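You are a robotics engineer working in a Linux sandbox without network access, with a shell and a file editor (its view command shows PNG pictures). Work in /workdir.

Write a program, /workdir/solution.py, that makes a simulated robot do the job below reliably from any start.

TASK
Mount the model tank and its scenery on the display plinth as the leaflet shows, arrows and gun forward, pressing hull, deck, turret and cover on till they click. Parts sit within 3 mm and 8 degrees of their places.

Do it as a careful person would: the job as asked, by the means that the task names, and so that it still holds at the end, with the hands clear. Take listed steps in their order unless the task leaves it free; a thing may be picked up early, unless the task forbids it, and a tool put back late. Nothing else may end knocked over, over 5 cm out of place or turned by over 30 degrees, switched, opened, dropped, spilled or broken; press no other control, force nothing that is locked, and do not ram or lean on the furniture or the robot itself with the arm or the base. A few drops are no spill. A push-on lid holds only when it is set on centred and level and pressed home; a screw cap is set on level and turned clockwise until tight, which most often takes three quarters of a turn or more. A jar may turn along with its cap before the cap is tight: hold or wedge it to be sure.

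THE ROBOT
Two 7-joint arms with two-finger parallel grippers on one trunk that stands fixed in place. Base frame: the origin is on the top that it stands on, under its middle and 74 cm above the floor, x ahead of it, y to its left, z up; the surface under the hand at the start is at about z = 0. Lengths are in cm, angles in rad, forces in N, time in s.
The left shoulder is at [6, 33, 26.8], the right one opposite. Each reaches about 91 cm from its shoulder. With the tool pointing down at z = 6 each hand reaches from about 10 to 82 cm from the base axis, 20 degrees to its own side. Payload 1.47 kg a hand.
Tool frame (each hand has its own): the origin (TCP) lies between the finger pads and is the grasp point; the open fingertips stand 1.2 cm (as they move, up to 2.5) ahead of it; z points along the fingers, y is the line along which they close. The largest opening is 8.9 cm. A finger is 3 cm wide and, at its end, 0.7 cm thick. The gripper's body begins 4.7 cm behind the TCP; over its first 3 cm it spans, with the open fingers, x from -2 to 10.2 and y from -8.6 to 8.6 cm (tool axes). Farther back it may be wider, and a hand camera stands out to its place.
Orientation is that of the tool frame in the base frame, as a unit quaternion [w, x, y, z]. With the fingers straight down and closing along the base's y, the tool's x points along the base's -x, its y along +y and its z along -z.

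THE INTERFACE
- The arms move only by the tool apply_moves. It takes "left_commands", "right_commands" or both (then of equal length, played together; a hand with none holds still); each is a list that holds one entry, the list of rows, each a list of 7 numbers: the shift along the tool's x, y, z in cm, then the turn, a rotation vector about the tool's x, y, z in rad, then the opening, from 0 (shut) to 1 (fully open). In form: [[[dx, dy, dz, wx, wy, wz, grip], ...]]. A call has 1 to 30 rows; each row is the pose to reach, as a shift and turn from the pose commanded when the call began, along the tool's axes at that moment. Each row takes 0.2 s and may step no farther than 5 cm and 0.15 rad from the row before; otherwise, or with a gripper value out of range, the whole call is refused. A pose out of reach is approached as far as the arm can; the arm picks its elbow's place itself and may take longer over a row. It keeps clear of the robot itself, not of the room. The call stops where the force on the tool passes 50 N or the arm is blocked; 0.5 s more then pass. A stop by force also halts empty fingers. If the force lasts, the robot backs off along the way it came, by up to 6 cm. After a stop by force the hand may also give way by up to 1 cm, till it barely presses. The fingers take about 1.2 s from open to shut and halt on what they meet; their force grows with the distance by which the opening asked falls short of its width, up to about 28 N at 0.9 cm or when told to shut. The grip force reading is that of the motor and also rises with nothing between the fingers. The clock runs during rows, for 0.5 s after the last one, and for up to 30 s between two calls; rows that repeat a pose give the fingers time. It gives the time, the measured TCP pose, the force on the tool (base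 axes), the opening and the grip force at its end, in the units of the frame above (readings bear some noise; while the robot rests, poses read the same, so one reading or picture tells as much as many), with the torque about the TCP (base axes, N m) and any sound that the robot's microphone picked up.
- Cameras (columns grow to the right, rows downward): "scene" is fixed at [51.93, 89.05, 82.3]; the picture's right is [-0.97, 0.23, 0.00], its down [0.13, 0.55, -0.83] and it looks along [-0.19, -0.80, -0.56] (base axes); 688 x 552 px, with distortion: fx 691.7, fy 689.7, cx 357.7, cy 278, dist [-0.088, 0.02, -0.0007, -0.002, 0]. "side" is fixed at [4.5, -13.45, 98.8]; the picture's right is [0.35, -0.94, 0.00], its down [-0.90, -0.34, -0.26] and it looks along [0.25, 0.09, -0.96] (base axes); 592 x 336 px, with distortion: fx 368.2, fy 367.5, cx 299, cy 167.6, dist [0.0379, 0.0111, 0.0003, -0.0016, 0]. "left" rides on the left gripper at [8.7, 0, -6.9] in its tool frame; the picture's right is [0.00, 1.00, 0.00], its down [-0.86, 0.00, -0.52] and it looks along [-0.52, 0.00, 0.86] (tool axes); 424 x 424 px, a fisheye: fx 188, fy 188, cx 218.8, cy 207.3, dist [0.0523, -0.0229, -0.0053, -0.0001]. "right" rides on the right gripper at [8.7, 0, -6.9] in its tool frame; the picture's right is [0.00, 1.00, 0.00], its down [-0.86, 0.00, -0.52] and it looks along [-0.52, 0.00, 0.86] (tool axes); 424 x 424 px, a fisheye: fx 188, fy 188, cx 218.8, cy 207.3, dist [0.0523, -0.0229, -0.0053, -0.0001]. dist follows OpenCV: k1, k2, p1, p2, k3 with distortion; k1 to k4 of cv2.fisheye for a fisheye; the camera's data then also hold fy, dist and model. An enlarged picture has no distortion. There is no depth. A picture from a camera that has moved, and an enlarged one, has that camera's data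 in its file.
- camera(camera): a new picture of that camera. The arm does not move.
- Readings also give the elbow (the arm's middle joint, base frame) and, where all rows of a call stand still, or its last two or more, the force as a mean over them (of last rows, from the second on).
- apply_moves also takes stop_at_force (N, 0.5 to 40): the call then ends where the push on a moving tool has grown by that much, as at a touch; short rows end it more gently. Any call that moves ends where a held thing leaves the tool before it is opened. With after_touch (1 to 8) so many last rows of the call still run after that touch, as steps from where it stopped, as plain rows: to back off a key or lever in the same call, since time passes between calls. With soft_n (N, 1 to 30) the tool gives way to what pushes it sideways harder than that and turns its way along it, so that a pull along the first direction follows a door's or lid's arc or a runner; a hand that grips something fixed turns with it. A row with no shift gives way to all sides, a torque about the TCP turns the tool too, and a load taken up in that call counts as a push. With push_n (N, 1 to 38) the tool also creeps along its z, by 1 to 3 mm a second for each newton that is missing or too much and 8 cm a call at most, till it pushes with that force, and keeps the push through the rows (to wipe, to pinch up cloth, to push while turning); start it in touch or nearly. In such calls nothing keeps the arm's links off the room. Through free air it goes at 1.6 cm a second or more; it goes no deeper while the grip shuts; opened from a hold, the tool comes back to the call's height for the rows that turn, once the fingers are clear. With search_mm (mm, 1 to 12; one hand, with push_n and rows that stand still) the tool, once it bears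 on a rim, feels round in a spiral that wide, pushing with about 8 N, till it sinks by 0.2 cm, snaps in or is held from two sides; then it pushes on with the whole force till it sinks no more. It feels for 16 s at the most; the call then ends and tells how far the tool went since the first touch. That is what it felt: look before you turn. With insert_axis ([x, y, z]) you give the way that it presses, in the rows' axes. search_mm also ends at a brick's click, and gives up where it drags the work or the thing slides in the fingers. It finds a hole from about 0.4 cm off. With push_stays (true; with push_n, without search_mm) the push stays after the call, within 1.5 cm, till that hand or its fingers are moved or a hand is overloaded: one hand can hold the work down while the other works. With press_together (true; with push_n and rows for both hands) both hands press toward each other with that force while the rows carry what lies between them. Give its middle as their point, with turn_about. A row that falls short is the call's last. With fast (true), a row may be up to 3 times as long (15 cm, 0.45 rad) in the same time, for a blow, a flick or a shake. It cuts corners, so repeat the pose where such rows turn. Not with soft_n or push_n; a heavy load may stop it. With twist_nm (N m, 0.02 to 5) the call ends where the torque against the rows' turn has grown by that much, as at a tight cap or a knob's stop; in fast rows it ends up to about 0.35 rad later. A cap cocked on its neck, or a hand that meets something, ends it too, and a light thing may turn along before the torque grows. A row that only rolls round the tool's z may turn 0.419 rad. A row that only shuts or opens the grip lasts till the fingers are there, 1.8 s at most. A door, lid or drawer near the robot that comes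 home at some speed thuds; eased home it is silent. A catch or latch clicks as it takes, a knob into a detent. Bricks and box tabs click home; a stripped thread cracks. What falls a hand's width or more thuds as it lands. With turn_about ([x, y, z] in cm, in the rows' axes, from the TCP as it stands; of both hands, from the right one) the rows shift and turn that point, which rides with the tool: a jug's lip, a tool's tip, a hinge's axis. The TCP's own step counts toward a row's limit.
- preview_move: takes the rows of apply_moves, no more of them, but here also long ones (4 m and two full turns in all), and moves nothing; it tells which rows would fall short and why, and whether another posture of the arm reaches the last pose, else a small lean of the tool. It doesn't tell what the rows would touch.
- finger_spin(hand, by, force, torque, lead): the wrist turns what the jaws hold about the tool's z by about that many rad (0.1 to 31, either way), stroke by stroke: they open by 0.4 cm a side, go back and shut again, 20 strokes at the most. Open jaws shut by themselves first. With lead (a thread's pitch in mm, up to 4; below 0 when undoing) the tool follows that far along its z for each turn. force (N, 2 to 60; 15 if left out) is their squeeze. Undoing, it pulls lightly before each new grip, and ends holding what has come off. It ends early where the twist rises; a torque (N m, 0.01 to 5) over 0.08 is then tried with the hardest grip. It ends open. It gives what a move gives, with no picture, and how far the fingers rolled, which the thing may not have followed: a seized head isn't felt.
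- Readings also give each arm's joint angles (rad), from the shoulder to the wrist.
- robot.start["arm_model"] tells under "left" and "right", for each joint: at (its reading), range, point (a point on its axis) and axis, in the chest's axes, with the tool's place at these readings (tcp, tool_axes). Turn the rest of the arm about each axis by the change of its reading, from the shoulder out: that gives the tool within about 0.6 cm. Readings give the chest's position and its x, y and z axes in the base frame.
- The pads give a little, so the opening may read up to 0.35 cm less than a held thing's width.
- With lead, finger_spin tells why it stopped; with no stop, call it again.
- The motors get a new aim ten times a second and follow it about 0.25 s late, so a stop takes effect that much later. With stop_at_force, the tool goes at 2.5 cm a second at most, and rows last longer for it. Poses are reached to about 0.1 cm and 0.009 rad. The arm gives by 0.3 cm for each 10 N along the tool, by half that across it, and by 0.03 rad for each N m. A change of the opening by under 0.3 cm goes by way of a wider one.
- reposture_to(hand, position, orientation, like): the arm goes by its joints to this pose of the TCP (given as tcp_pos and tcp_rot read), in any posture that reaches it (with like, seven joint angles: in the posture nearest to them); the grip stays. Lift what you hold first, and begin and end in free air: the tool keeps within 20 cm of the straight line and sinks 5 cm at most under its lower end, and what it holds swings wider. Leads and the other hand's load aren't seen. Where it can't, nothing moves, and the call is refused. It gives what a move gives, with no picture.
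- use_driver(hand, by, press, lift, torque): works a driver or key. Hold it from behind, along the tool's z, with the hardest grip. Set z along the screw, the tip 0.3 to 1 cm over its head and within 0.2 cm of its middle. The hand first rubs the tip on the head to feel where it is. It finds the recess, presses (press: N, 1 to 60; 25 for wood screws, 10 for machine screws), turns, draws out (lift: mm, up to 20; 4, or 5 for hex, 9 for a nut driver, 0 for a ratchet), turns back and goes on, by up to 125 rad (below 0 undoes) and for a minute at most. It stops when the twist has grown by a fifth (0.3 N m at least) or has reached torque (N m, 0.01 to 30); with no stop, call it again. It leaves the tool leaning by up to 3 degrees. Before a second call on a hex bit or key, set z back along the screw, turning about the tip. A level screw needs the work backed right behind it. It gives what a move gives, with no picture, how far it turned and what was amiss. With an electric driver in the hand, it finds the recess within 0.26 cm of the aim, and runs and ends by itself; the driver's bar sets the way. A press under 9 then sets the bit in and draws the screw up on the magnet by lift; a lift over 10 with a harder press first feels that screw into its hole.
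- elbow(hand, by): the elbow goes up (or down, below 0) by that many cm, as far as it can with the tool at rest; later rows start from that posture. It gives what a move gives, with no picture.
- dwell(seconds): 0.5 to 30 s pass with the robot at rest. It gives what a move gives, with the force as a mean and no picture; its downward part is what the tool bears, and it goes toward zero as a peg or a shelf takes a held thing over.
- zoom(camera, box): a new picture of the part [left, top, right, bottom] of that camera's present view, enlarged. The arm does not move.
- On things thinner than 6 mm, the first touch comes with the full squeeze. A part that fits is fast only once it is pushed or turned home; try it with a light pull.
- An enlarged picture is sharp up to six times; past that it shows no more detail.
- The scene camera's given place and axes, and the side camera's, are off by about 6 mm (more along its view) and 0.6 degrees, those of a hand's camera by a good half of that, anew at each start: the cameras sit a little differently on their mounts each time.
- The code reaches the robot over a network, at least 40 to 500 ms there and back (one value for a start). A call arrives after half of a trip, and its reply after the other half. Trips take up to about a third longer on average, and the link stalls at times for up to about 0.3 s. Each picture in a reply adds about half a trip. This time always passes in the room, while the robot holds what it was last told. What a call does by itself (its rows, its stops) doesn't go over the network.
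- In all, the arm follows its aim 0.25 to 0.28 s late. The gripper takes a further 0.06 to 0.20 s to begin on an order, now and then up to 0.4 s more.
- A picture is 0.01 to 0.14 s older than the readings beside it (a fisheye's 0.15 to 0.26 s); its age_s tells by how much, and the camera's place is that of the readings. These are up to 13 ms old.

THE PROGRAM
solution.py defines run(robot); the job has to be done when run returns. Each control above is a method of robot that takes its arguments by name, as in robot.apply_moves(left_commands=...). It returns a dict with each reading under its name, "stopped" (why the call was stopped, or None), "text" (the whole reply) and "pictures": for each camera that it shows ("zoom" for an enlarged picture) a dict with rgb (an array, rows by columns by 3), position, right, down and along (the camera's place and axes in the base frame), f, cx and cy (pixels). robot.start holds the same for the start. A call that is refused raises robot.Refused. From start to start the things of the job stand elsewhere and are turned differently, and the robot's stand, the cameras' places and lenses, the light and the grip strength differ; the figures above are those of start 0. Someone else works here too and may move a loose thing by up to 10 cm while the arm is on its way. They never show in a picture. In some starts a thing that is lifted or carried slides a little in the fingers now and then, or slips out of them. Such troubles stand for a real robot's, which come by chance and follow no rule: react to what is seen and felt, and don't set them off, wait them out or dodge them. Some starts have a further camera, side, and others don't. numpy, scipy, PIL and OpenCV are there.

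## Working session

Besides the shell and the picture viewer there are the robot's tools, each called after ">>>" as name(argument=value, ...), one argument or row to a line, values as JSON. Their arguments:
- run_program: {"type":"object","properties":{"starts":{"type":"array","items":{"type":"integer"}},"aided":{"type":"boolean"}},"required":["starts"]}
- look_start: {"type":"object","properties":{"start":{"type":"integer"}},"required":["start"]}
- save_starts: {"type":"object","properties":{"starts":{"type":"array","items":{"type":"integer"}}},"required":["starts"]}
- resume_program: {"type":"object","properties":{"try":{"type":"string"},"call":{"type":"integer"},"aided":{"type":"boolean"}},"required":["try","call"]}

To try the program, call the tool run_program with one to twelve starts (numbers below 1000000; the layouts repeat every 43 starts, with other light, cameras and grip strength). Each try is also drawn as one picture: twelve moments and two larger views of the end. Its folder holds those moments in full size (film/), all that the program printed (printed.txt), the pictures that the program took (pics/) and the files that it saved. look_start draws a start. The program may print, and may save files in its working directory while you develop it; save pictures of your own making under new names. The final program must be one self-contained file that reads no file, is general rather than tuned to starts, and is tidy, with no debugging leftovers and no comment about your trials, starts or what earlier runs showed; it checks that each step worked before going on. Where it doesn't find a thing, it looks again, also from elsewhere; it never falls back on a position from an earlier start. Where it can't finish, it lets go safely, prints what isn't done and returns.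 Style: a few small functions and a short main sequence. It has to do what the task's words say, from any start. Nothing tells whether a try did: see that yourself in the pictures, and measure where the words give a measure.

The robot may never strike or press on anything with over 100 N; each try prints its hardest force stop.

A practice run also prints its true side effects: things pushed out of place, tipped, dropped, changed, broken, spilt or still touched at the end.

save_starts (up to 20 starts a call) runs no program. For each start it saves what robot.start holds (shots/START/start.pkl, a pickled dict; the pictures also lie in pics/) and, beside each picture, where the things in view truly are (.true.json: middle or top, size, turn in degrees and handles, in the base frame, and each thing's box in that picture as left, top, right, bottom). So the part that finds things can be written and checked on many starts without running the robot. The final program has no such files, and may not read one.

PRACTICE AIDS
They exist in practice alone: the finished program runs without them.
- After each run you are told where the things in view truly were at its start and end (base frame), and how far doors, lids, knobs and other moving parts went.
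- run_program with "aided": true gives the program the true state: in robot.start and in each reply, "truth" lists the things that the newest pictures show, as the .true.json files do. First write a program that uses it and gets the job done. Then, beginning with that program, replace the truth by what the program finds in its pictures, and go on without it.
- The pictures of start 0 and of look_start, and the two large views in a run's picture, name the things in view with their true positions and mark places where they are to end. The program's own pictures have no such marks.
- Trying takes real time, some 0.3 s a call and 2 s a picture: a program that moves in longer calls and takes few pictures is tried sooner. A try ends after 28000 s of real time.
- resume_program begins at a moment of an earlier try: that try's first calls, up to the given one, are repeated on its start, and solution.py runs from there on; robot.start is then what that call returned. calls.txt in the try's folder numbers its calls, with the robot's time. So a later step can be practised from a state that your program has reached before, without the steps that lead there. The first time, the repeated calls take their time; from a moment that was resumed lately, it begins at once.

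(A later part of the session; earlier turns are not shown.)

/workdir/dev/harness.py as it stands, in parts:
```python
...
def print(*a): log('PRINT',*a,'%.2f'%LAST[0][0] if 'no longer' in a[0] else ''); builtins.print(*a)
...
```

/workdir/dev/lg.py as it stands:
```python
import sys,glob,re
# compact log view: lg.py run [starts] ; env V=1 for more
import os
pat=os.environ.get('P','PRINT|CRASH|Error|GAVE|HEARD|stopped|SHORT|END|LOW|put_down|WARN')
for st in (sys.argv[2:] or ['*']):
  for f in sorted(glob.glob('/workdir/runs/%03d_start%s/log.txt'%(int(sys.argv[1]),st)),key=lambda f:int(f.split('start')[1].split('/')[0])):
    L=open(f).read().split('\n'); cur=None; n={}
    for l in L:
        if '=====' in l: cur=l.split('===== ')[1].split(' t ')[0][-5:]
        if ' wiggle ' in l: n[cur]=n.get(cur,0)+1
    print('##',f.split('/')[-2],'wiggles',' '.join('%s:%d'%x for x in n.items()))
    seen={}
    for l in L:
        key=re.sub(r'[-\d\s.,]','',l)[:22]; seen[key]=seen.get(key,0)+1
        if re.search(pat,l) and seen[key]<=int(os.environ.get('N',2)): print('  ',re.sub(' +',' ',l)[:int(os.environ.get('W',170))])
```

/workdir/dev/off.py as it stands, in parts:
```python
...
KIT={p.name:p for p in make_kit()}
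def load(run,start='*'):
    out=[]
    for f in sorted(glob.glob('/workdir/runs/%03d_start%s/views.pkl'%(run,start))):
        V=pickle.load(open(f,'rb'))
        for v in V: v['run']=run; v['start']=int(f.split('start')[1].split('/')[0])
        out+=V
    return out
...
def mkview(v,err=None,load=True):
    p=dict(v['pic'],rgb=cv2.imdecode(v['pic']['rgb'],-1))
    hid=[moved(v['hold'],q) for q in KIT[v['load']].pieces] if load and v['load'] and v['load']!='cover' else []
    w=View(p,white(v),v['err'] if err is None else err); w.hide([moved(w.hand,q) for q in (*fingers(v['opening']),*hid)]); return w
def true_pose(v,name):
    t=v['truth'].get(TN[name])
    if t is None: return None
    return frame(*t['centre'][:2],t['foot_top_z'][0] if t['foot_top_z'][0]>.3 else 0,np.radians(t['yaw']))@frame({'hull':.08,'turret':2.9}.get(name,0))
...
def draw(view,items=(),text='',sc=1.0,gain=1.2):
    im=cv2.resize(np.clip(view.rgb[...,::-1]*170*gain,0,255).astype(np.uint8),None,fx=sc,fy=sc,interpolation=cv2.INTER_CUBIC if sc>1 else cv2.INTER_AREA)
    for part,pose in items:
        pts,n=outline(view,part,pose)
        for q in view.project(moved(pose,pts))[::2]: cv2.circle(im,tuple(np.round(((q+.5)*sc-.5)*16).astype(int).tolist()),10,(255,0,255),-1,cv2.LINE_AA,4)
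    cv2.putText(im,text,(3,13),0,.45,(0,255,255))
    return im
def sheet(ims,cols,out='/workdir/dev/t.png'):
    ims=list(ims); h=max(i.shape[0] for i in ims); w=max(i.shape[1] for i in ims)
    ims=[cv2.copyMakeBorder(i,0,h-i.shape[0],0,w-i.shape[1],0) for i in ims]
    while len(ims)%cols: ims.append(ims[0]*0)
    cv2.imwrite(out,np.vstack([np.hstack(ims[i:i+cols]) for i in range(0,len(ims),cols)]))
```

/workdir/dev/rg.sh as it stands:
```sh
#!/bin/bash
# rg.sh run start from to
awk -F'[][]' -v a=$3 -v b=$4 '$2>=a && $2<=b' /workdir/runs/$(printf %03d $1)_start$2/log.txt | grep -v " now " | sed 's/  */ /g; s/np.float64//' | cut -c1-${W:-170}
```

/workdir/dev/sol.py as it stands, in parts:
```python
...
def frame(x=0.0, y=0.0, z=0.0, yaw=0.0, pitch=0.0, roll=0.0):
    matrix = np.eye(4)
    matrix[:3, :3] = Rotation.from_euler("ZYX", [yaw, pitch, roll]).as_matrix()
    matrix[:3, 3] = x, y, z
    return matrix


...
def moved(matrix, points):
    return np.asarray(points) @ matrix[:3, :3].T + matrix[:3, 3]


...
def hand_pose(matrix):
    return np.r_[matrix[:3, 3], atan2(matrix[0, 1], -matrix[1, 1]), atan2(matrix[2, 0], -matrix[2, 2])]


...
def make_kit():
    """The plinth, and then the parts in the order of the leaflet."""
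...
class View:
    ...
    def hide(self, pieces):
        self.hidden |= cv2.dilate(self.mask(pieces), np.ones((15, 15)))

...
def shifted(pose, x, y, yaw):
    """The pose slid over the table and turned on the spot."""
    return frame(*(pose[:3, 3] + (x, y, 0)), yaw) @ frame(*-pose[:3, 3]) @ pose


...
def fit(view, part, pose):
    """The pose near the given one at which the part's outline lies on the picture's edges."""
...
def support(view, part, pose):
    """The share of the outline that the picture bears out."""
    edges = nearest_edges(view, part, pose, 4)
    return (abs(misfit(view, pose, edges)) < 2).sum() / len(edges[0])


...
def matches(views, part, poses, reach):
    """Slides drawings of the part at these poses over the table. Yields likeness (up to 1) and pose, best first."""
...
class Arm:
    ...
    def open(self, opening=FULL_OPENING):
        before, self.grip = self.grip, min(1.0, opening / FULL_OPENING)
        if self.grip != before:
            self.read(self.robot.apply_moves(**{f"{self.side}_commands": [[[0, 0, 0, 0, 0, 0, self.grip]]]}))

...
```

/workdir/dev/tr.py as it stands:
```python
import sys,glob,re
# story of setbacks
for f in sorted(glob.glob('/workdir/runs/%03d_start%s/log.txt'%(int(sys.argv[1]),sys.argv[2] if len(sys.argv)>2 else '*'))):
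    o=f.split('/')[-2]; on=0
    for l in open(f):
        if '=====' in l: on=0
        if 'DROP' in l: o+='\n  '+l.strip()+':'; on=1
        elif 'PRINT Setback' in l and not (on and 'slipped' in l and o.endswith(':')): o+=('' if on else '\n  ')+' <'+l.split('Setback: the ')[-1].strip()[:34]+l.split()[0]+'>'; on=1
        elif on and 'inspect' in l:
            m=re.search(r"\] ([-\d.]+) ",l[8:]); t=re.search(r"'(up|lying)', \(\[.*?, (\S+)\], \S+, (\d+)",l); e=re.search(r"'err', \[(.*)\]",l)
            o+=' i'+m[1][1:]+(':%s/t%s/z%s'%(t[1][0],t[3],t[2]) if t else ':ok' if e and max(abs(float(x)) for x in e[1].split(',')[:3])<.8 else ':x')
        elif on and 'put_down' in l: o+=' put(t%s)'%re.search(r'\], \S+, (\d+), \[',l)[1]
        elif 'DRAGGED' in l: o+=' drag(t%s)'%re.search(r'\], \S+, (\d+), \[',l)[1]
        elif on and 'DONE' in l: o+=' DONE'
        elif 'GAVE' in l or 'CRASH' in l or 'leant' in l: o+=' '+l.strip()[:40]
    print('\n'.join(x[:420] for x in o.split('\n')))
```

>>> run_program(
  starts=[101,110,111,105,103],
  aided=true,
)

```text
start 101: the program ran to its end; ended at 730 s after 1005 calls; force stops 0; side effects: none; picture: runs/050_start101/film.png
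truly, at the start (base frame, cm): display plinth middle [27.2, -30.2, 1.2], turned -136.0 degrees; miniature brick wall middle [54.3, -64.5, 1.2], turned -58.0 degrees; name plate middle [24.5, -42.6, 1.0], turned 156.0 degrees; miniature fir tree middle [45.7, -41.6, 2.1], turned 162.0 degrees; miniature oil drums middle [39.9, -44.5, 0.9], turned -159.0 degrees; tracked lower hull middle [11.5, -46.6, 0.9], turned 29.0 degrees; model deck middle [38.7, -59.6, 0.5], turned -166.0 degrees; model turret middle [9.5, -63.5, 0.7], turned 9.0 degrees; clear display cover middle [34.0, -11.6, 2.9], turned -163.0 degrees; toy tank carton middle [67.0, -0.9, 15.0], turned -92.0 degrees; toy tank carton middle [67.0, -0.5, 5.0], turned -89.0 degrees; commander figure middle [45.0, 16.0, 1.7], turned -90.0 degrees; turret roof middle [36.5, 15.1, 0.8], turned -84.0 degrees; display case leaflet middle [62.5, -36.9, 13.3], turned -89.0 degrees; toy turret middle [27.0, 15.1, 1.0], turned -95.0 degrees
truly, at the end (base frame, cm): display plinth middle [27.5, -30.2, 1.2], turned -135.0 degrees; miniature brick wall middle [33.8, -26.3, 2.5], turned 45.0 degrees; name plate middle [31.1, -24.0, 2.3], turned -135.0 degrees; miniature fir tree middle [22.7, -36.8, 3.4], turned -97.0 degrees; miniature oil drums middle [20.9, -34.9, 2.2], turned 45.0 degrees; tracked lower hull middle [11.5, -46.6, 0.9], turned 29.0 degrees; model deck middle [38.7, -59.6, 0.5], turned -166.0 degrees; model turret middle [9.5, -63.5, 0.7], turned 9.0 degrees; clear display cover middle [34.0, -11.6, 2.9], turned -163.0 degrees; toy tank leaflet middle [63.9, 35.5, 13.3], turned -90.0 degrees
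Setback: no arm can take the hull from where it lies.
Setback: no arm can take the hull from where it lies.
Setback: no arm can take the hull from where it lies.
Setback: no arm can take the hull from where it lies.
Setback: no arm can take the hull from where it lies.
Setback: no arm can take the hull from where it lies.
Setback: no arm can take the hull from where it lies.
Setback: no arm can take the hull from where it lies.
Setback: no arm can take the hull from where it lies.
Setback: no arm can take the hull from where it lies.
Setback: no arm can take the hull from where it lies.
Setback: no arm can take the hull from where it lies.
Setback: no arm can take the hull from where it lies.
Setback: no arm can take the hull from where it lies.
Not mounted: hull, deck, turret, cover.

start 110: the program ran to its end; ended at 846 s after 410 calls; force stops 0; side effects: none; picture: runs/050_start110/film.png
truly, at the start (base frame, cm): display plinth middle [24.6, -22.4, 1.2], turned -91.0 degrees; miniature brick wall middle [34.5, -18.7, 1.2], turned -164.0 degrees; name plate middle [37.2, -6.9, 1.0], turned -59.0 degrees; miniature fir tree middle [32.3, -12.1, 2.1], turned 15.0 degrees; miniature oil drums middle [14.1, 20.9, 0.9], turned 62.0 degrees; tracked lower hull middle [0.2, -17.2, 0.9], turned 148.0 degrees; model deck middle [12.3, -21.7, 0.5], turned -85.0 degrees; model turret middle [43.1, -33.2, 0.7], turned 35.0 degrees; clear display cover middle [27.8, 13.7, 2.9], turned 87.0 degrees; display case leaflet middle [54.0, -5.4, 13.3], turned -89.0 degrees; toy tank carton middle [57.0, 29.1, 15.0], turned -92.0 degrees; toy tank carton middle [57.0, 29.5, 5.0], turned -89.0 degrees
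truly, at the end (base frame, cm): display plinth middle [24.7, -22.5, 1.2], turned -91.0 degrees; miniature brick wall middle [26.5, -15.3, 2.5], turned -91.0 degrees; name plate middle [23.0, -15.5, 2.3], turned -91.0 degrees; miniature fir tree middle [25.9, -30.6, 3.4], turned -8.0 degrees; miniature oil drums middle [23.3, -30.5, 2.2], turned -91.0 degrees; tracked lower hull middle [24.7, -23.3, 2.7], turned -91.0 degrees; model deck middle [24.7, -23.3, 3.8], turned -91.0 degrees; model turret middle [24.7, -20.2, 4.6], turned -91.0 degrees; clear display cover middle [24.7, -22.5, 3.9], turned 89.0 degrees; toy tank carton middle [57.0, 29.1, 15.0], turned -92.0 degrees; toy tank leaflet middle [53.9, 65.5, 13.3], turned -90.0 degrees
Setback: the plinth was no longer there.
Setback: the plinth was no longer there.
Setback: the left arm fell short.
Setback: the fingers met something on their way down to the turret.
All parts are mounted.

start 111: the program ran to its end; ended at 905 s after 426 calls; force stops 0; side effects: none; picture: runs/050_start111/film.png
truly, at the start (base frame, cm): display plinth middle [15.1, -17.3, 1.2], turned 7.0 degrees; miniature brick wall middle [24.5, -26.6, 1.2], turned 10.0 degrees; name plate middle [48.0, -11.0, 1.0], turned -144.0 degrees; miniature fir tree middle [32.2, -7.3, 2.1], turned 132.0 degrees; miniature oil drums middle [39.9, -14.9, 0.9], turned 174.0 degrees; tracked lower hull middle [20.8, -39.7, 0.9], turned -136.0 degrees; model deck middle [43.9, -23.9, 0.5], turned -38.0 degrees; model turret middle [39.4, -36.2, 0.7], turned 68.0 degrees; clear display cover middle [35.5, 2.8, 2.9], turned -172.0 degrees; toy tank carton middle [67.0, 19.1, 15.0], turned -92.0 degrees; display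 case leaflet middle [63.5, -15.1, 13.3], turned -90.0 degrees; toy tank carton middle [67.0, 19.5, 5.0], turned -89.0 degrees; commander figure middle [45.0, 36.0, 1.7], turned -90.0 degrees; turret roof middle [36.5, 35.1, 0.8], turned -84.0 degrees
truly, at the end (base frame, cm): display plinth middle [16.1, -17.2, 1.2], turned 7.0 degrees; miniature brick wall middle [8.8, -16.4, 2.5], turned 7.0 degrees; name plate middle [9.5, -19.8, 2.3], turned -173.0 degrees; miniature fir tree middle [23.9, -14.9, 3.4], turned 176.0 degrees; miniature oil drums middle [24.2, -17.5, 2.2], turned 7.0 degrees; tracked lower hull middle [16.9, -17.1, 2.7], turned 7.0 degrees; model deck middle [16.9, -17.1, 3.8], turned 7.0 degrees; model turret middle [13.8, -17.4, 4.6], turned 7.0 degrees; clear display cover middle [16.1, -17.2, 3.9], turned -173.0 degrees; toy tank leaflet middle [63.9, 55.5, 13.3], turned -90.0 degrees
Setback: the name plate slipped out of the fingers.
All parts are mounted.

start 105: the program ran to its end; ended at 557 s after 305 calls; force stops 0; side effects: none; picture: runs/050_start105/film.png
truly, at the start (base frame, cm): display plinth middle [27.6, -37.1, 1.2], turned 6.0 degrees; miniature brick wall middle [49.4, -64.9, 1.2], turned -64.0 degrees; name plate middle [42.8, -21.0, 1.0], turned -51.0 degrees; miniature fir tree middle [48.8, -39.9, 2.1], turned -156.0 degrees; miniature oil drums middle [44.2, -63.3, 0.9], turned 57.0 degrees; tracked lower hull middle [24.1, -49.2, 0.9], turned -33.0 degrees; model deck middle [17.1, -62.8, 0.5], turned -6.0 degrees; model turret middle [34.2, -71.2, 0.7], turned -32.0 degrees; clear display cover middle [19.1, -17.5, 2.9], turned -135.0 degrees; toy tank carton middle [67.0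, -10.9, 15.0], turned -92.0 degrees; commander figure middle [45.0, 6.0, 1.7], turned -90.0 degrees; turret roof middle [36.5, 5.1, 0.8], turned -84.0 degrees; toy tank carton middle [67.0, -10.5, 5.0], turned -89.0 degrees; toy turret middle [27.0, 5.1, 1.0], turned -95.0 degrees; toy tank leaflet middle [63.9, 25.5, 13.3], turned -90.0 degrees; toy tank chassis middle [28.5, 22.5, 3.0], turned -90.0 degrees
truly, at the end (base frame, cm): display plinth middle [28.1, -37.2, 1.2], turned 6.0 degrees; miniature brick wall middle [20.8, -36.3, 2.5], turned 6.0 degrees; name plate middle [21.5, -39.7, 2.3], turned -173.0 degrees; miniature fir tree middle [36.0, -35.0, 3.4], turned -159.0 degrees; miniature oil drums middle [36.2, -37.6, 2.2], turned -174.0 degrees; tracked lower hull middle [28.9, -37.1, 2.7], turned 6.0 degrees; model deck middle [28.9, -37.1, 3.8], turned 6.0 degrees; model turret middle [25.9, -37.5, 4.6], turned 7.0 degrees; clear display cover middle [28.1, -37.2, 3.9], turned -174.0 degrees
All parts are mounted.

start 103: the program ran to its end; ended at 984 s after 526 calls; force stops 0; side effects: none; picture: runs/050_start103/film.png
truly, at the start (base frame, cm): display plinth middle [30.7, -21.1, 1.2], turned -179.0 degrees; miniature brick wall middle [38.4, -37.8, 1.2], turned 155.0 degrees; name plate middle [38.5, -44.6, 1.0], turned -63.0 degrees; miniature fir tree middle [31.2, -29.0, 2.1], turned 117.0 degrees; miniature oil drums middle [48.8, -24.3, 0.9], turned -75.0 degrees; tracked lower hull middle [28.6, -50.3, 0.9], turned -67.0 degrees; model deck middle [48.2, -51.9, 0.5], turned 37.0 degrees; model turret middle [15.1, -46.9, 0.7], turned 44.0 degrees; clear display cover middle [31.2, -1.2, 2.9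], turned -15.0 degrees; toy tank carton middle [67.0, 9.1, 15.0], turned -92.0 degrees; toy tank carton middle [67.0, 9.5, 5.0], turned -89.0 degrees; display case leaflet middle [64.7, -26.8, 13.3], turned -90.0 degrees; commander figure middle [45.0, 26.0, 1.7], turned -90.0 degrees; turret roof middle [36.5, 25.1, 0.8], turned -84.0 degrees; toy turret middle [27.0, 25.1, 1.0], turned -95.0 degrees
truly, at the end (base frame, cm): display plinth middle [30.9, -21.1, 1.2], turned -180.0 degrees; miniature brick wall middle [38.1, -22.8, 2.5], turned 180.0 degrees; name plate middle [37.8, -19.3, 2.3], turned -180.0 degrees; miniature fir tree middle [22.8, -22.4, 3.4], turned -163.0 degrees; miniature oil drums middle [22.9, -19.8, 2.2], turned 0.0 degrees; tracked lower hull middle [30.1, -21.1, 2.7], turned -179.0 degrees; model deck middle [30.1, -21.1, 3.8], turned -180.0 degrees; model turret middle [33.1, -21.1, 4.6], turned 180.0 degrees; clear display cover middle [30.9, -21.1, 3.9], turned 0.0 degrees; toy tank leaflet middle [63.9, 45.5, 13.3], turned -90.0 degrees
Setback: the name plate slipped out of the fingers.
Setback: the name plate slipped out of the fingers.
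Setback: the name plate slipped out of the fingers.
Setback: the fingers met something on their way down to the name plate.
Setback: the fingers did not close on the name plate.
Setback: the hull slipped out of the fingers.
Setback: the plinth was no longer there.
All parts are mounted.
```

```bash
cd /workdir/dev; python3 tr.py 50; N=3 python3 lg.py 50
```

```text
050_start101
   <[178] PRINT Setback: no arm can ta[178]> i.92:ok <[196] PRINT Setback: no arm can ta[196]> i.93:ok <[213] PRINT Setback: no arm can ta[213]> i.94:ok <[230] PRINT Setback: no arm can ta[230]> i.93:ok <[247] PRINT Setback: no arm can ta[247]> i.93:ok <[265] PRINT Setback: no arm can ta[265]> i.94:ok <[282] PRINT Setback: no arm can ta[282]> i.92:ok <[299] PRINT Setback: no arm can ta[299]> i.93:ok <[316] PRINT Setb
050_start103
   <name plate slipped out of the fing[96]> i.94:l/t96/z0.4 put(t96) i.95:l/t96/z0.4 put(t0) i.92:ok <name plate slipped out of the fing[166]> i.94:ok <name plate slipped out of the fing[189]> i.94:l/t96/z0.4 <fingers met something on their way[207]> i.94:l/t96/z0.4 <fingers did not close on the name [230]> i.94:l/t96/z0.3 put(t0) i.92:ok DONE
   <hull slipped out of the fingers.[359]> i.94:ok DONE
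   <plinth was no longer there. 0.49[429]> put(t0) i.92:ok i.92:ok DONE
050_start105
050_start110
   <plinth was no longer there. 0.54[138]> put(t0) i.92:ok i.95:ok <plinth was no longer there. 0.50[176]> put(t0) i.92:ok i.96:ok DONE
   <left arm fell short.[225]> i.97:ok DONE
   <fingers met something on their way[324]> i.94:ok DONE
050_start111
   <name plate slipped out of the fing[124]> i.95:ok put(t0) i.26:x i.27:x i.66:ok i.56:x i.55:x i.55:x i.69:ok DONE
## 050_start101 wiggles wall:1 plate:1 drums:1 tree:1
   [37] inspect name plate [ 25. -43.] 0.66 LOW ('err', [-0.38, 0.04, 0.0, -1.0])
   [170] WARN elbow right [3.13, -62.69, 26.91] [27.13, -40.89, 27.08] [-1.78, 1.709, 2.515, 2.489, -0.806, 2.203, -0.665]
   [171] WARN elbow right [2.77, -62.4, 27.31] [27.06, -40.77, 27.08] [-1.775, 1.7, 2.515, 2.491, -0.805, 2.206, -0.667]
   [177] WARN elbow right [3.13, -62.56, 27.33] [27.02, -40.79, 27.07] [-1.775, 1.7, 2.515, 2.491, -0.805, 2.206, -0.667]
   [178] PRINT Setback: no arm can take the hull from where it lies. 
   [196] PRINT Setback: no arm can take the hull from where it lies. 
   [213] PRINT Setback: no arm can take the hull from where it lies. 
   [404] GAVE UP hull ([11.5, -46.6, 0.9], 29.0, 0, [0.0, 1.8])
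   [405] PRINT Not mounted: hull, deck, turret, cover. 
   [405] END real 812 cpu 83 pics 157
## 050_start103 wiggles wall:1 plate:1 drums:1 cover:1
   [96] right [ 38.41 -44.54 10.71] F [0.5, 0.4, 1.4] w 0.2 stopped in row 7 (right hand): the held thing left the tool; the comma 
   [96] PRINT Setback: the name plate slipped out of the fingers. 
   [125] put_down [ 35.05 -35.49 0.44 -0. 0. 96. ] ([35.1, -36.4, 0.4], 180.0, 96, [-0.1, 0.9])
   [148] put_down [ 35.08 -36.48 0. 0. 0. -0. ] ([35.1, -36.4, 1.0], 180.0, 0, [0.0, 1.9])
   [166] right [ 35.04 -36.44 10.61] F [0.3, -0.3, -0.1] w 0.21 stopped in row 7 (right hand): the held thing left the tool; the comma 
   [166] PRINT Setback: the name plate slipped out of the fingers. 
   [189] right [ 35.03 -36.19 10.91] F [-0.1, 0.1, 0.4] w 0.17 stopped in row 7 (right hand): the held thing left the tool; the comma 
   [189] PRINT Setback: the name plate slipped out of the fingers. 
   [207] WARN guard [0.1 0.05 1.79] 4 F [-0.1, -0.2, 0.5]
   [207] PRINT Setback: the fingers met something on their way down to the name plate. 
   [211] WARN elbow right [-3.13, -60.46, 33.12] [28.13, -31.79, 24.6] [1.136, -1.494, -0.693, 2.683, -0.677, 1.707, -0.305]
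   [223] WARN elbow right [-9.32, -8.41, 33.41] [34.82, -33.22, 23.98] [-0.84, -1.4, 1.248, 2.608, 0.309, 1.223, 1.295]
   [229] WARN guard [-0.03 -0.09 0.33] 3 F [-0.3, 0.3, 0.5]
   [230] PRINT Setback: the fingers did not close on the name plate. 
   [251] WARN guard [0.02 0.04 0.27] 3 F [0.5, 0.3, 0.7]
   [260] put_down [ 33.88 -35.29 0. -170. 0. 0. ] ([34.0, -35.5, 1.0], -170.0, 0, [0.0, 1.9])
   [359] PRINT Setback: the hull slipped out of the fingers. 
   [429] PRINT Setback: the plinth was no longer there. 0.49
   [502] PRINT All parts are mounted. 
   [502] END real 684 cpu 70 pics 139
## 050_start105 wiggles wall:3 plate:1 drums:1 tree:1 hull:1 deck:1
   [55] inspect wall [ 59. -36.] 0.49 LOW ('err', [-20.95, 21.54, 0.0, 179.0])
   [61] inspect wall [ 59. -34.] 0.48 LOW ('err', [-21.18, 21.49, 0.0, 174.0])
   [65] inspect wall [ 57. -51.] 0.32 LOW ('err', [-7.47, 11.85, 0.0, 154.0])
   [99] WARN elbow right [-12.48, -55.59, 32.71] [20.1, -36.23, 6.19] [0.723, -1.428, -1.203, 3.072, -1.082, 1.628, 0.546]
   [100] WARN elbow right [-12.37, -55.85, 33.39] [20.28, -36.52, 6.14] [0.721, -1.422, -1.21, 3.065, -1.089, 1.627, 0.538]
   [101] WARN elbow right [-12.2, -55.72, 33.03] [20.3, -36.44, 5.24] [0.728, -1.41, -1.262, 3.072, -1.14, 1.607, 0.548]
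   [200] WARN in_seat name plate 0.52 ('off', [-0.02, 0.01, 0.0, -180.0], 'tilt', 0)
   [291] PRINT All parts are mounted. 
   [291] END real 432 cpu 40 pics 78
## 050_start110 wiggles wall:1 plate:1 drums:1 tree:1 hull:1
   [138] PRINT Setback: the plinth was no longer there. 0.54
   [144] put_down [14.02 20.64 0. 62.09 0. 0. ] ([13.8, 20.5, 0.9], 62.0, 0, [0.0, 1.8])
   [176] PRINT Setback: the plinth was no longer there. 0.50
   [182] put_down [13.79 20.23 0. 62.07 0. 0. ] ([13.7, 20.1, 0.9], 62.0, 0, [0.0, 1.8])
   [225] left [ 23.14 -30.31 19.73] F [0.1, -1.2, 0.1] w 1.62 None ['SHORT']
   [225] PRINT Setback: the left arm fell short. 
   [229] WARN untangled left
   [324] WARN guard [0.08 0.02 5.53] 4 F [-0.4, 1.0, 1.2]
   [324] PRINT Setback: the fingers met something on their way down to the turret. 
   [387] PRINT All parts are mounted. 
   [387] END real 596 cpu 58 pics 112
## 050_start111 wiggles wall:5 plate:1 drums:1 tree:1 hull:2 urret:1 cover:2
   [124] right [ 8.75 -20.07 11.1 ] F [-0.6, -1.5, 0.1] w 0.26 stopped in row 27 (right hand): the held thing left the tool; the comm 
   [124] PRINT Setback: the name plate slipped out of the fingers. 
   [150] put_down [ 24.5 -26.4 0. 90. 0. 0. ] ([24.5, -26.4, 1.0], -90.0, 0, [0.0, 1.9])
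   [157] inspect name plate [ 8. -17.] 0.26 LOW ('err', [-9.92, -16.83, 0.0, 95.0])
   [161] inspect name plate [ 15. -17.] 0.27 LOW ('err', [-9.09, -8.59, 1.38, 107.02])
   [167] inspect name plate [ 24. -26.] 0.66 LOW ('err', [0.04, 0.0, 0.0, 180.0])
   [287] put_down [ 30.73 -36.39 0. -90. 0. 0. ] ([30.7, -36.4, 0.9], -90.0, 0, [0.0, 1.8])
   [407] PRINT All parts are mounted. 
   [407] END real 681 cpu 81 pics 101
```

```bash
cd /workdir/dev; awk -F'[][]' '$2>=170 && $2<=178' ../runs/050_start101/log.txt | cut -c1-150 | uniq -c | head -30; awk -F'[][]' '$2>=190 && $2<=196' ../runs/050_start101/log.txt | cut -c1-150 | uniq -c | head -12; echo; ./rg.sh 50 110 118 138; ./rg.sh 50 110 205 229;  ./rg.sh 50 110 318 324; echo; ./rg.sh 50 103 412 429; python3 pl.py 15
```

```text
      1 [170] WARN elbow right [3.13, -62.69, 26.91] [27.13, -40.89, 27.08] [-1.78, 1.709, 2.515, 2.489, -0.806, 2.203, -0.665]
      1 [171] WARN elbow right [2.77, -62.4, 27.31] [27.06, -40.77, 27.08] [-1.775, 1.7, 2.515, 2.491, -0.805, 2.206, -0.667]
      1 [172] measure plinth 0.94 fit moved 0.06 ('err', [0.05, -0.05, 0.0, -0.24])
      1 [177] WARN elbow right [3.13, -62.56, 27.33] [27.02, -40.79, 27.07] [-1.775, 1.7, 2.515, 2.491, -0.805, 2.206, -0.667]
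      1 [177] preview right  row 6, 7, 8, 9, 10, 11, 12, 13, 14 (row 6: the arm would meet the robot's body; s
      1 [177] preview right  row 6, 7, 8, 9, 10, 11, 12, 13 (row 6: the arm would meet the robot's body; short
      1 [177] preview right  row 7, 8, 9, 10, 11, 12, 13, 14, 15, 16, 17, 18 (row 7: the arm would meet the ro
      1 [177] preview right  row 6, 7, 8, 9, 10, 11, 12, 13, 14, 15, 16, 17, 18 (row 6: the arm would meet the
      1 [177] preview right  row 6, 7, 8, 9, 10, 11, 12, 13, 14 (row 6: the arm would meet the robot's body; s
      1 [177] choose 9 None
      1 [177] preview right  row 6, 7, 8, 9, 10, 11, 12, 13, 14, 15, 16, 17, 18 (row 6: the arm would meet the
      1 [177] preview right  row 6, 7, 8, 9, 10, 11, 16, 18 (row 6: the arm would meet the robot's body; short
      1 [177] preview right  row 6, 7, 8, 9, 10, 11, 16 (row 6: the arm would meet the robot's body; short by 
      4 [177] preview right  row 7, 8, 9, 10, 11, 12, 13, 14, 15, 16, 17, 18 (row 7: the arm would meet the ro
      1 [177] preview right  row 6, 7, 8, 9, 10, 11, 12, 13, 14, 15 (row 6: the arm would meet the robot's bod
      1 [177] preview right  row 6, 7, 8, 9, 10, 11, 12, 13, 14, 15, 16, 17, 18 (row 6: the arm would meet the
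      2 [177] preview right  row 6, 7, 8, 9, 10, 11, 18 (row 6: the arm would meet the robot's body; short by 
      4 [177] preview right  row 6, 7, 8, 9, 10, 11, 12, 13, 14, 15, 16, 17, 18 (row 6: the arm would meet the
      3 [177] preview right  row 4, 5, 6, 7, 8, 9, 10, 11, 12, 13, 14, 15, 16, 17, 18 (row 4: the arm would me
      1 [177] preview right  row 6, 7, 8, 9, 10, 11, 12, 13, 14, 15, 16, 17, 18 (row 6: the arm would meet the
      1 [177] preview right  row 4, 5, 6, 7, 8, 9, 10, 11, 12, 13, 14, 15, 16, 17, 18 (row 4: the arm would me
      1 [177] choose 9 None
      1 [178] WARN elbow right [3.13, -62.56, 27.33] [27.02, -40.79, 27.06] [-1.775, 1.7, 2.515, 2.491, -0.805, 2.206, -0.668]
      1 [178] preview right  row 8, 9, 10 (row 8: the arm would meet the robot's body; short by 10.2 cm and 0.
      1 [178] preview right  row 7, 8, 9, 10 (row 7: the arm would meet the robot's body; short by 0.3 cm and 
      1 [178] preview right  row 8, 9, 10 (row 8: the arm would meet the robot's body; short by 10.2 cm and 0.
      1 [178] preview right  row 7, 8, 9, 10 (row 7: the arm would meet the robot's body; short by 0.3 cm and 
      1 [178] preview right  row 7, 8, 9, 10 (row 7: the arm would meet the robot's body; short by 1.9 cm and 
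      1 [178] preview right  row 8, 9, 10 (row 8: the arm would meet the robot's body; short by 10.2 cm and 0.
      1 [178] preview right  row 7, 8, 9, 10 (row 7: the arm would meet the robot's body; short by 0.3 cm and 
      1 [190] measure plinth 0.94 fit moved 0.03 ('err', [0.07, -0.07, 0.0, -0.22])
      2 [195] preview right  row 6, 7, 8, 9, 10, 11, 12, 13, 14 (row 6: the arm would meet the robot's body; s
      1 [195] preview right  row 7, 8, 9, 10, 11, 12, 13, 14, 15, 16, 17, 18 (row 7: the arm would meet the ro
      1 [195] preview right  row 6, 7, 8, 9, 10, 11, 12, 13, 14, 15, 16, 17, 18 (row 6: the arm would meet the
      1 [195] choose 9 None
      1 [195] preview right  row 6, 7, 8, 9, 10, 11, 12, 13, 14, 15, 16, 17, 18 (row 6: the arm would meet the
      1 [195] preview right  row 6, 7, 8, 9, 10, 11, 16, 18 (row 6: the arm would meet the robot's body; short
      3 [195] preview right  row 7, 8, 9, 10, 11, 12, 13, 14, 15, 16, 17, 18 (row 7: the arm would meet the ro
      1 [195] preview right  row 6, 7, 8, 9, 10, 11, 12, 13, 14, 15 (row 6: the arm would meet the robot's bod
      1 [195] preview right  row 6, 7, 8, 9, 10, 11, 12, 13, 14, 15, 16, 17, 18 (row 6: the arm would meet the
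      1 [195] preview right  row 6, 7, 8, 9, 10, 11, 12, 18 (row 6: the arm would meet the robot's body; short
      3 [195] preview right  row 6, 7, 8, 9, 10, 11, 12, 13, 14, 15, 16, 17, 18 (row 6: the arm would meet the

[125] calibrated left [-0.268 0.182 -0.052 -0.002 0.013 0.009] ('err', [0.19, 0.02, 0.0, -0.33])
[126] choose 9 ('left', [14.17, 21.15, 3.61, 1.13, 0.38], [23.08, -30.33, 4.91, -1.59, 0.38], (5.7))
[128] measure drums 0.94 fit moved 0.12 ('err', [-0.38, -0.07, 0.0, 0.1])
[131] measure drums 0.94 fit moved 0.06 ('err', [-0.27, -0.05, 0.0, 0.09])
[135] MOVED miniature oil drums [14.1, 20.9, 0.9] 62.0 -> [14.0, 20.8, 1.7] 62.0 0
[136] picked w 0.85 10.2 0.51
[138] PRINT Setback: the plinth was no longer there. 0.54
[206] measure drums 0.94 fit moved 0.04 ('err', [-0.23, -0.12, 0.0, -0.42])
[210] MOVED miniature oil drums [13.8, 20.1, 0.9] 62.0 -> [13.8, 20.1, 1.7] 62.0 0
[211] picked w 0.84 9.7 0.5
[213] measure plinth 0.57 fit moved 0.05 ('err', [0.22, 0.01, 0.0, -0.07])
[214] SLID drums [-0.39 0.05 -0.13 0. ] hand tilt 0.38 z 11.1 tilt 0
[217] touch 0.47 [-0.1, 0.6, 0.5] 0 ('off', [0.03, 0.37, 0.5, 0.0], 'tilt', 1)
[219] touch 0.42 [0.3, 0.5, 0.2] 0 ('off', [0.13, -0.03, 0.4, 0.0], 'tilt', 0)
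[220] wiggle 18 -0.00 0
[221] touch -0.00 [0.9, 0.0, 0.3] 0 ('off', [0.03, -0.03, 0.0, 0.0], 'tilt', 0)
[224] DONE drums ('off', [0.03, -0.03, 0.0, 0.0], 'tilt', 0)
[224] ===== tree t 523.5
[225] left [ 23.14 -30.31 19.73] F [0.1, -1.2, 0.1] w 1.62 None ['SHORT']
[225] PRINT Setback: the left arm fell short. 
[229] WARN untangled left
[319] DONE deck ('off', [-0.05, 0.01, 0.03, 0.0], 'tilt', 0)
[319] ===== turret t 715.1
[320] choose 9 ('right', [45.5, -31.22, 2.92, 0.61, 0.0], [24.75, -23.13, 6.82, -1.58, 0.0], (2.4))
[322] measure turret 0.93 fit moved 0.07 ('err', [-0.06, 0.0, 0.0, 0.08])
[324] WARN guard [0.08 0.02 5.53] 4 F [-0.4, 1.0, 1.2]
[324] PRINT Setback: the fingers met something on their way down to the turret. 

[412] MOVED model deck [30.0, -21.2, 5.0] -180.0 -> [29.9, -21.1, 3.8] -180.0 0
[412] touch 0.02 [1.4, -0.2, -0.3] 2 ('off', [-0.05, 0.0, 0.03, 0.0], 'tilt', 0)
[416] DONE deck ('off', [-0.05, 0.0, 0.03, 0.0], 'tilt', 0)
[416] ===== turret t 807.0
[417] choose 9 ('right', [17.17, -44.41, 3.34, -2.36, -0.52], [30.02, -21.12, 7.24, 0.01, -0.52], (4.4))
[419] measure turret 0.93 fit moved 0.09 ('err', [-0.09, 0.05, 0.0, -0.48])
[422] measure turret 0.91 fit moved 0.05 ('err', [-0.09, -0.0, 0.0, -0.52])
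[426] MOVED model turret [15.2, -46.9, 0.7] 44.0 -> [15.2, -46.9, 1.5] 44.0 0
[427] picked w 3.46 17.6 2.84
[428] SLID turret [ 0.06 0.05 -0.02 16. ] hand tilt -0.25 z 11.0 tilt 16
[429] PRINT Setback: the plinth was no longer there. 0.49
15 [  27.  -30. -136.] r0.9 r0.9 r3.4 r2.9 r3.8 r0.9 r1.2 r0.1
```

```bash
cd /workdir/dev; cat > r4.py <<'E'
from off import *
C=KIT['plinth']; ims=[]
for r,s,cs in ((50,110,(138,176,213)),(50,103,(429,))):
    for v in load(r,s):
        if v['call'] in cs:
            w=mkview(v); ims.append(draw(w,[(C,true_pose(v,'plinth'))],'%d %d %s'%(s,v['call'],hand_pose(w.hand).round(1)))); ims.append(draw(w)//2+np.uint8(w.hidden[...,None]*90))
sheet(ims,4)
E
python3 r4.py; for r in 44 45 46 47; do for f in ../runs/0${r}_*/log.txt; do awk '/preview/{n++} /choose/{if(n>=2)printf "%d ",n; n=0}' $f; echo -n "|"; done; echo; done
```

```text
|3 |
4 16 ||3 |||||2 6 |3 3 ||||
|10 20 |||2 |3 4 4 15 3 7 7 ||||||
|||10 20 ||8 10 20 4 2 2 4 2 |4 ||2 |3 6 |4 ||
```

View /workdir/dev/t.png

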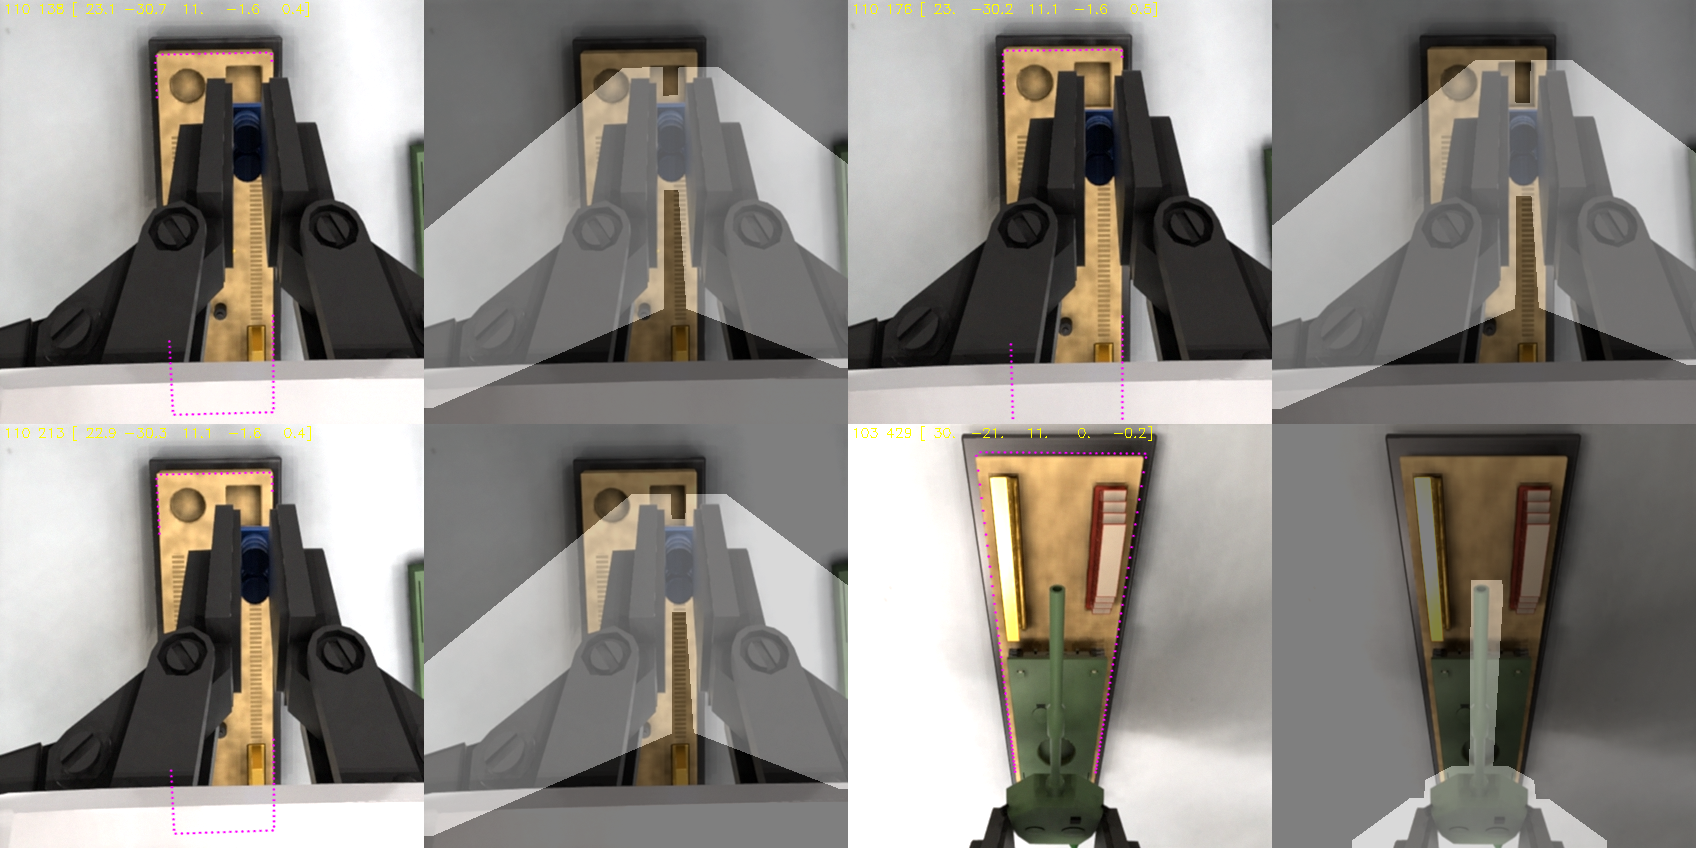

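```bash
cd /workdir/dev; cat > r5.py <<'E'
from off import *
import os,random
from multiprocessing import Pool
if not os.path.exists('plm.pkl'):
    D=[v for r in (47,50) for v in load(r) if v['load'] and v['stack'][-3:-1]==['measure','look'] or v['load'] and 'measure' in v['stack']]
    pickle.dump(D,open('plm.pkl','wb'))
D=pickle.load(open('plm.pkl','rb'))
print(len(D),[((360-v['pic']['cy'])/v['pic']['f']) for v in D if v['start']==110 and v['call']==138])
def one(v):
    K=make_kit(); P=K[0]; T=true_pose(v,'plinth'); seats={}
    for q in K[1:-1]:
        t=true_pose(v,q.name)
        if t is not None and norm((inv(T)@t)[:3,3]-q.seat)<.5: seats[q]=inv(T)@t
    P.paints=P.paints+[(moved(s,p),c) for q,s in seats.items() for p,c in q.paints]
    out=[]; rng=random.Random(v['call'])
    for d in (0.3,rng.uniform(2,5),rng.uniform(5,10)):
        a=rng.choice([0,pi,rng.uniform(0,7)]); prior=T@frame(d*cos(a),d*sin(a)); w=mkview(v)
        w.hidden[max(0,int(w.picture['cy']+.62*w.picture['f'])):]=1
        l,p=next(matches([w],P,[shifted(prior,0,0,t) for t in np.radians(range(-8,9,2))],(2.5,2.5)))
        w.hide([moved(prior@s,x) for q,s in seats.items() for x in q.pieces])
        try: f=max([fit(w,P,x) for x in (p,prior)],key=lambda x:support(w,P,x)); s=support(w,P,f)
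        except Setback: f,s=p,0
        out.append([l,norm((p-prior)[:2,3]),s,norm((f-T)[:2,3])])
    return out
R=np.array(Pool(2).map(one,D)); pickle.dump(R,open('/tmp/R.pkl','wb'))
print(np.percentile(R[:,0],[0,3,10,50,97,100],axis=0).T)
B=R[:,1:].reshape(-1,4); B=B[(B[:,1]<1.8)&(B[:,3]>.4)]; print(len(B)); print(B[np.argsort(-B[:,0])][:14])
E
time python3 r5.py
```

```text
107 [0.762835609985869]
[[0.442 0.592 0.649 0.743 0.931 0.944]
 [0.    0.203 0.203 0.287 0.454 0.609]
 [0.422 0.598 0.665 0.79  0.914 0.934]
 [0.015 0.027 0.037 0.091 0.244 0.3  ]]
8
[[0.726 0.812 0.646 4.579]
 [0.637 1.42  0.512 4.58 ]
 [0.482 1.42  0.787 5.782]
 [0.452 1.035 0.76  4.577]
 [0.434 1.673 0.639 6.766]
 [0.394 1.636 0.333 7.251]
 [0.322 1.545 0.    8.069]
 [0.17  1.545 0.067 5.418]]
real	0m21.836s
user	0m40.458s
sys	0m0.451s
```

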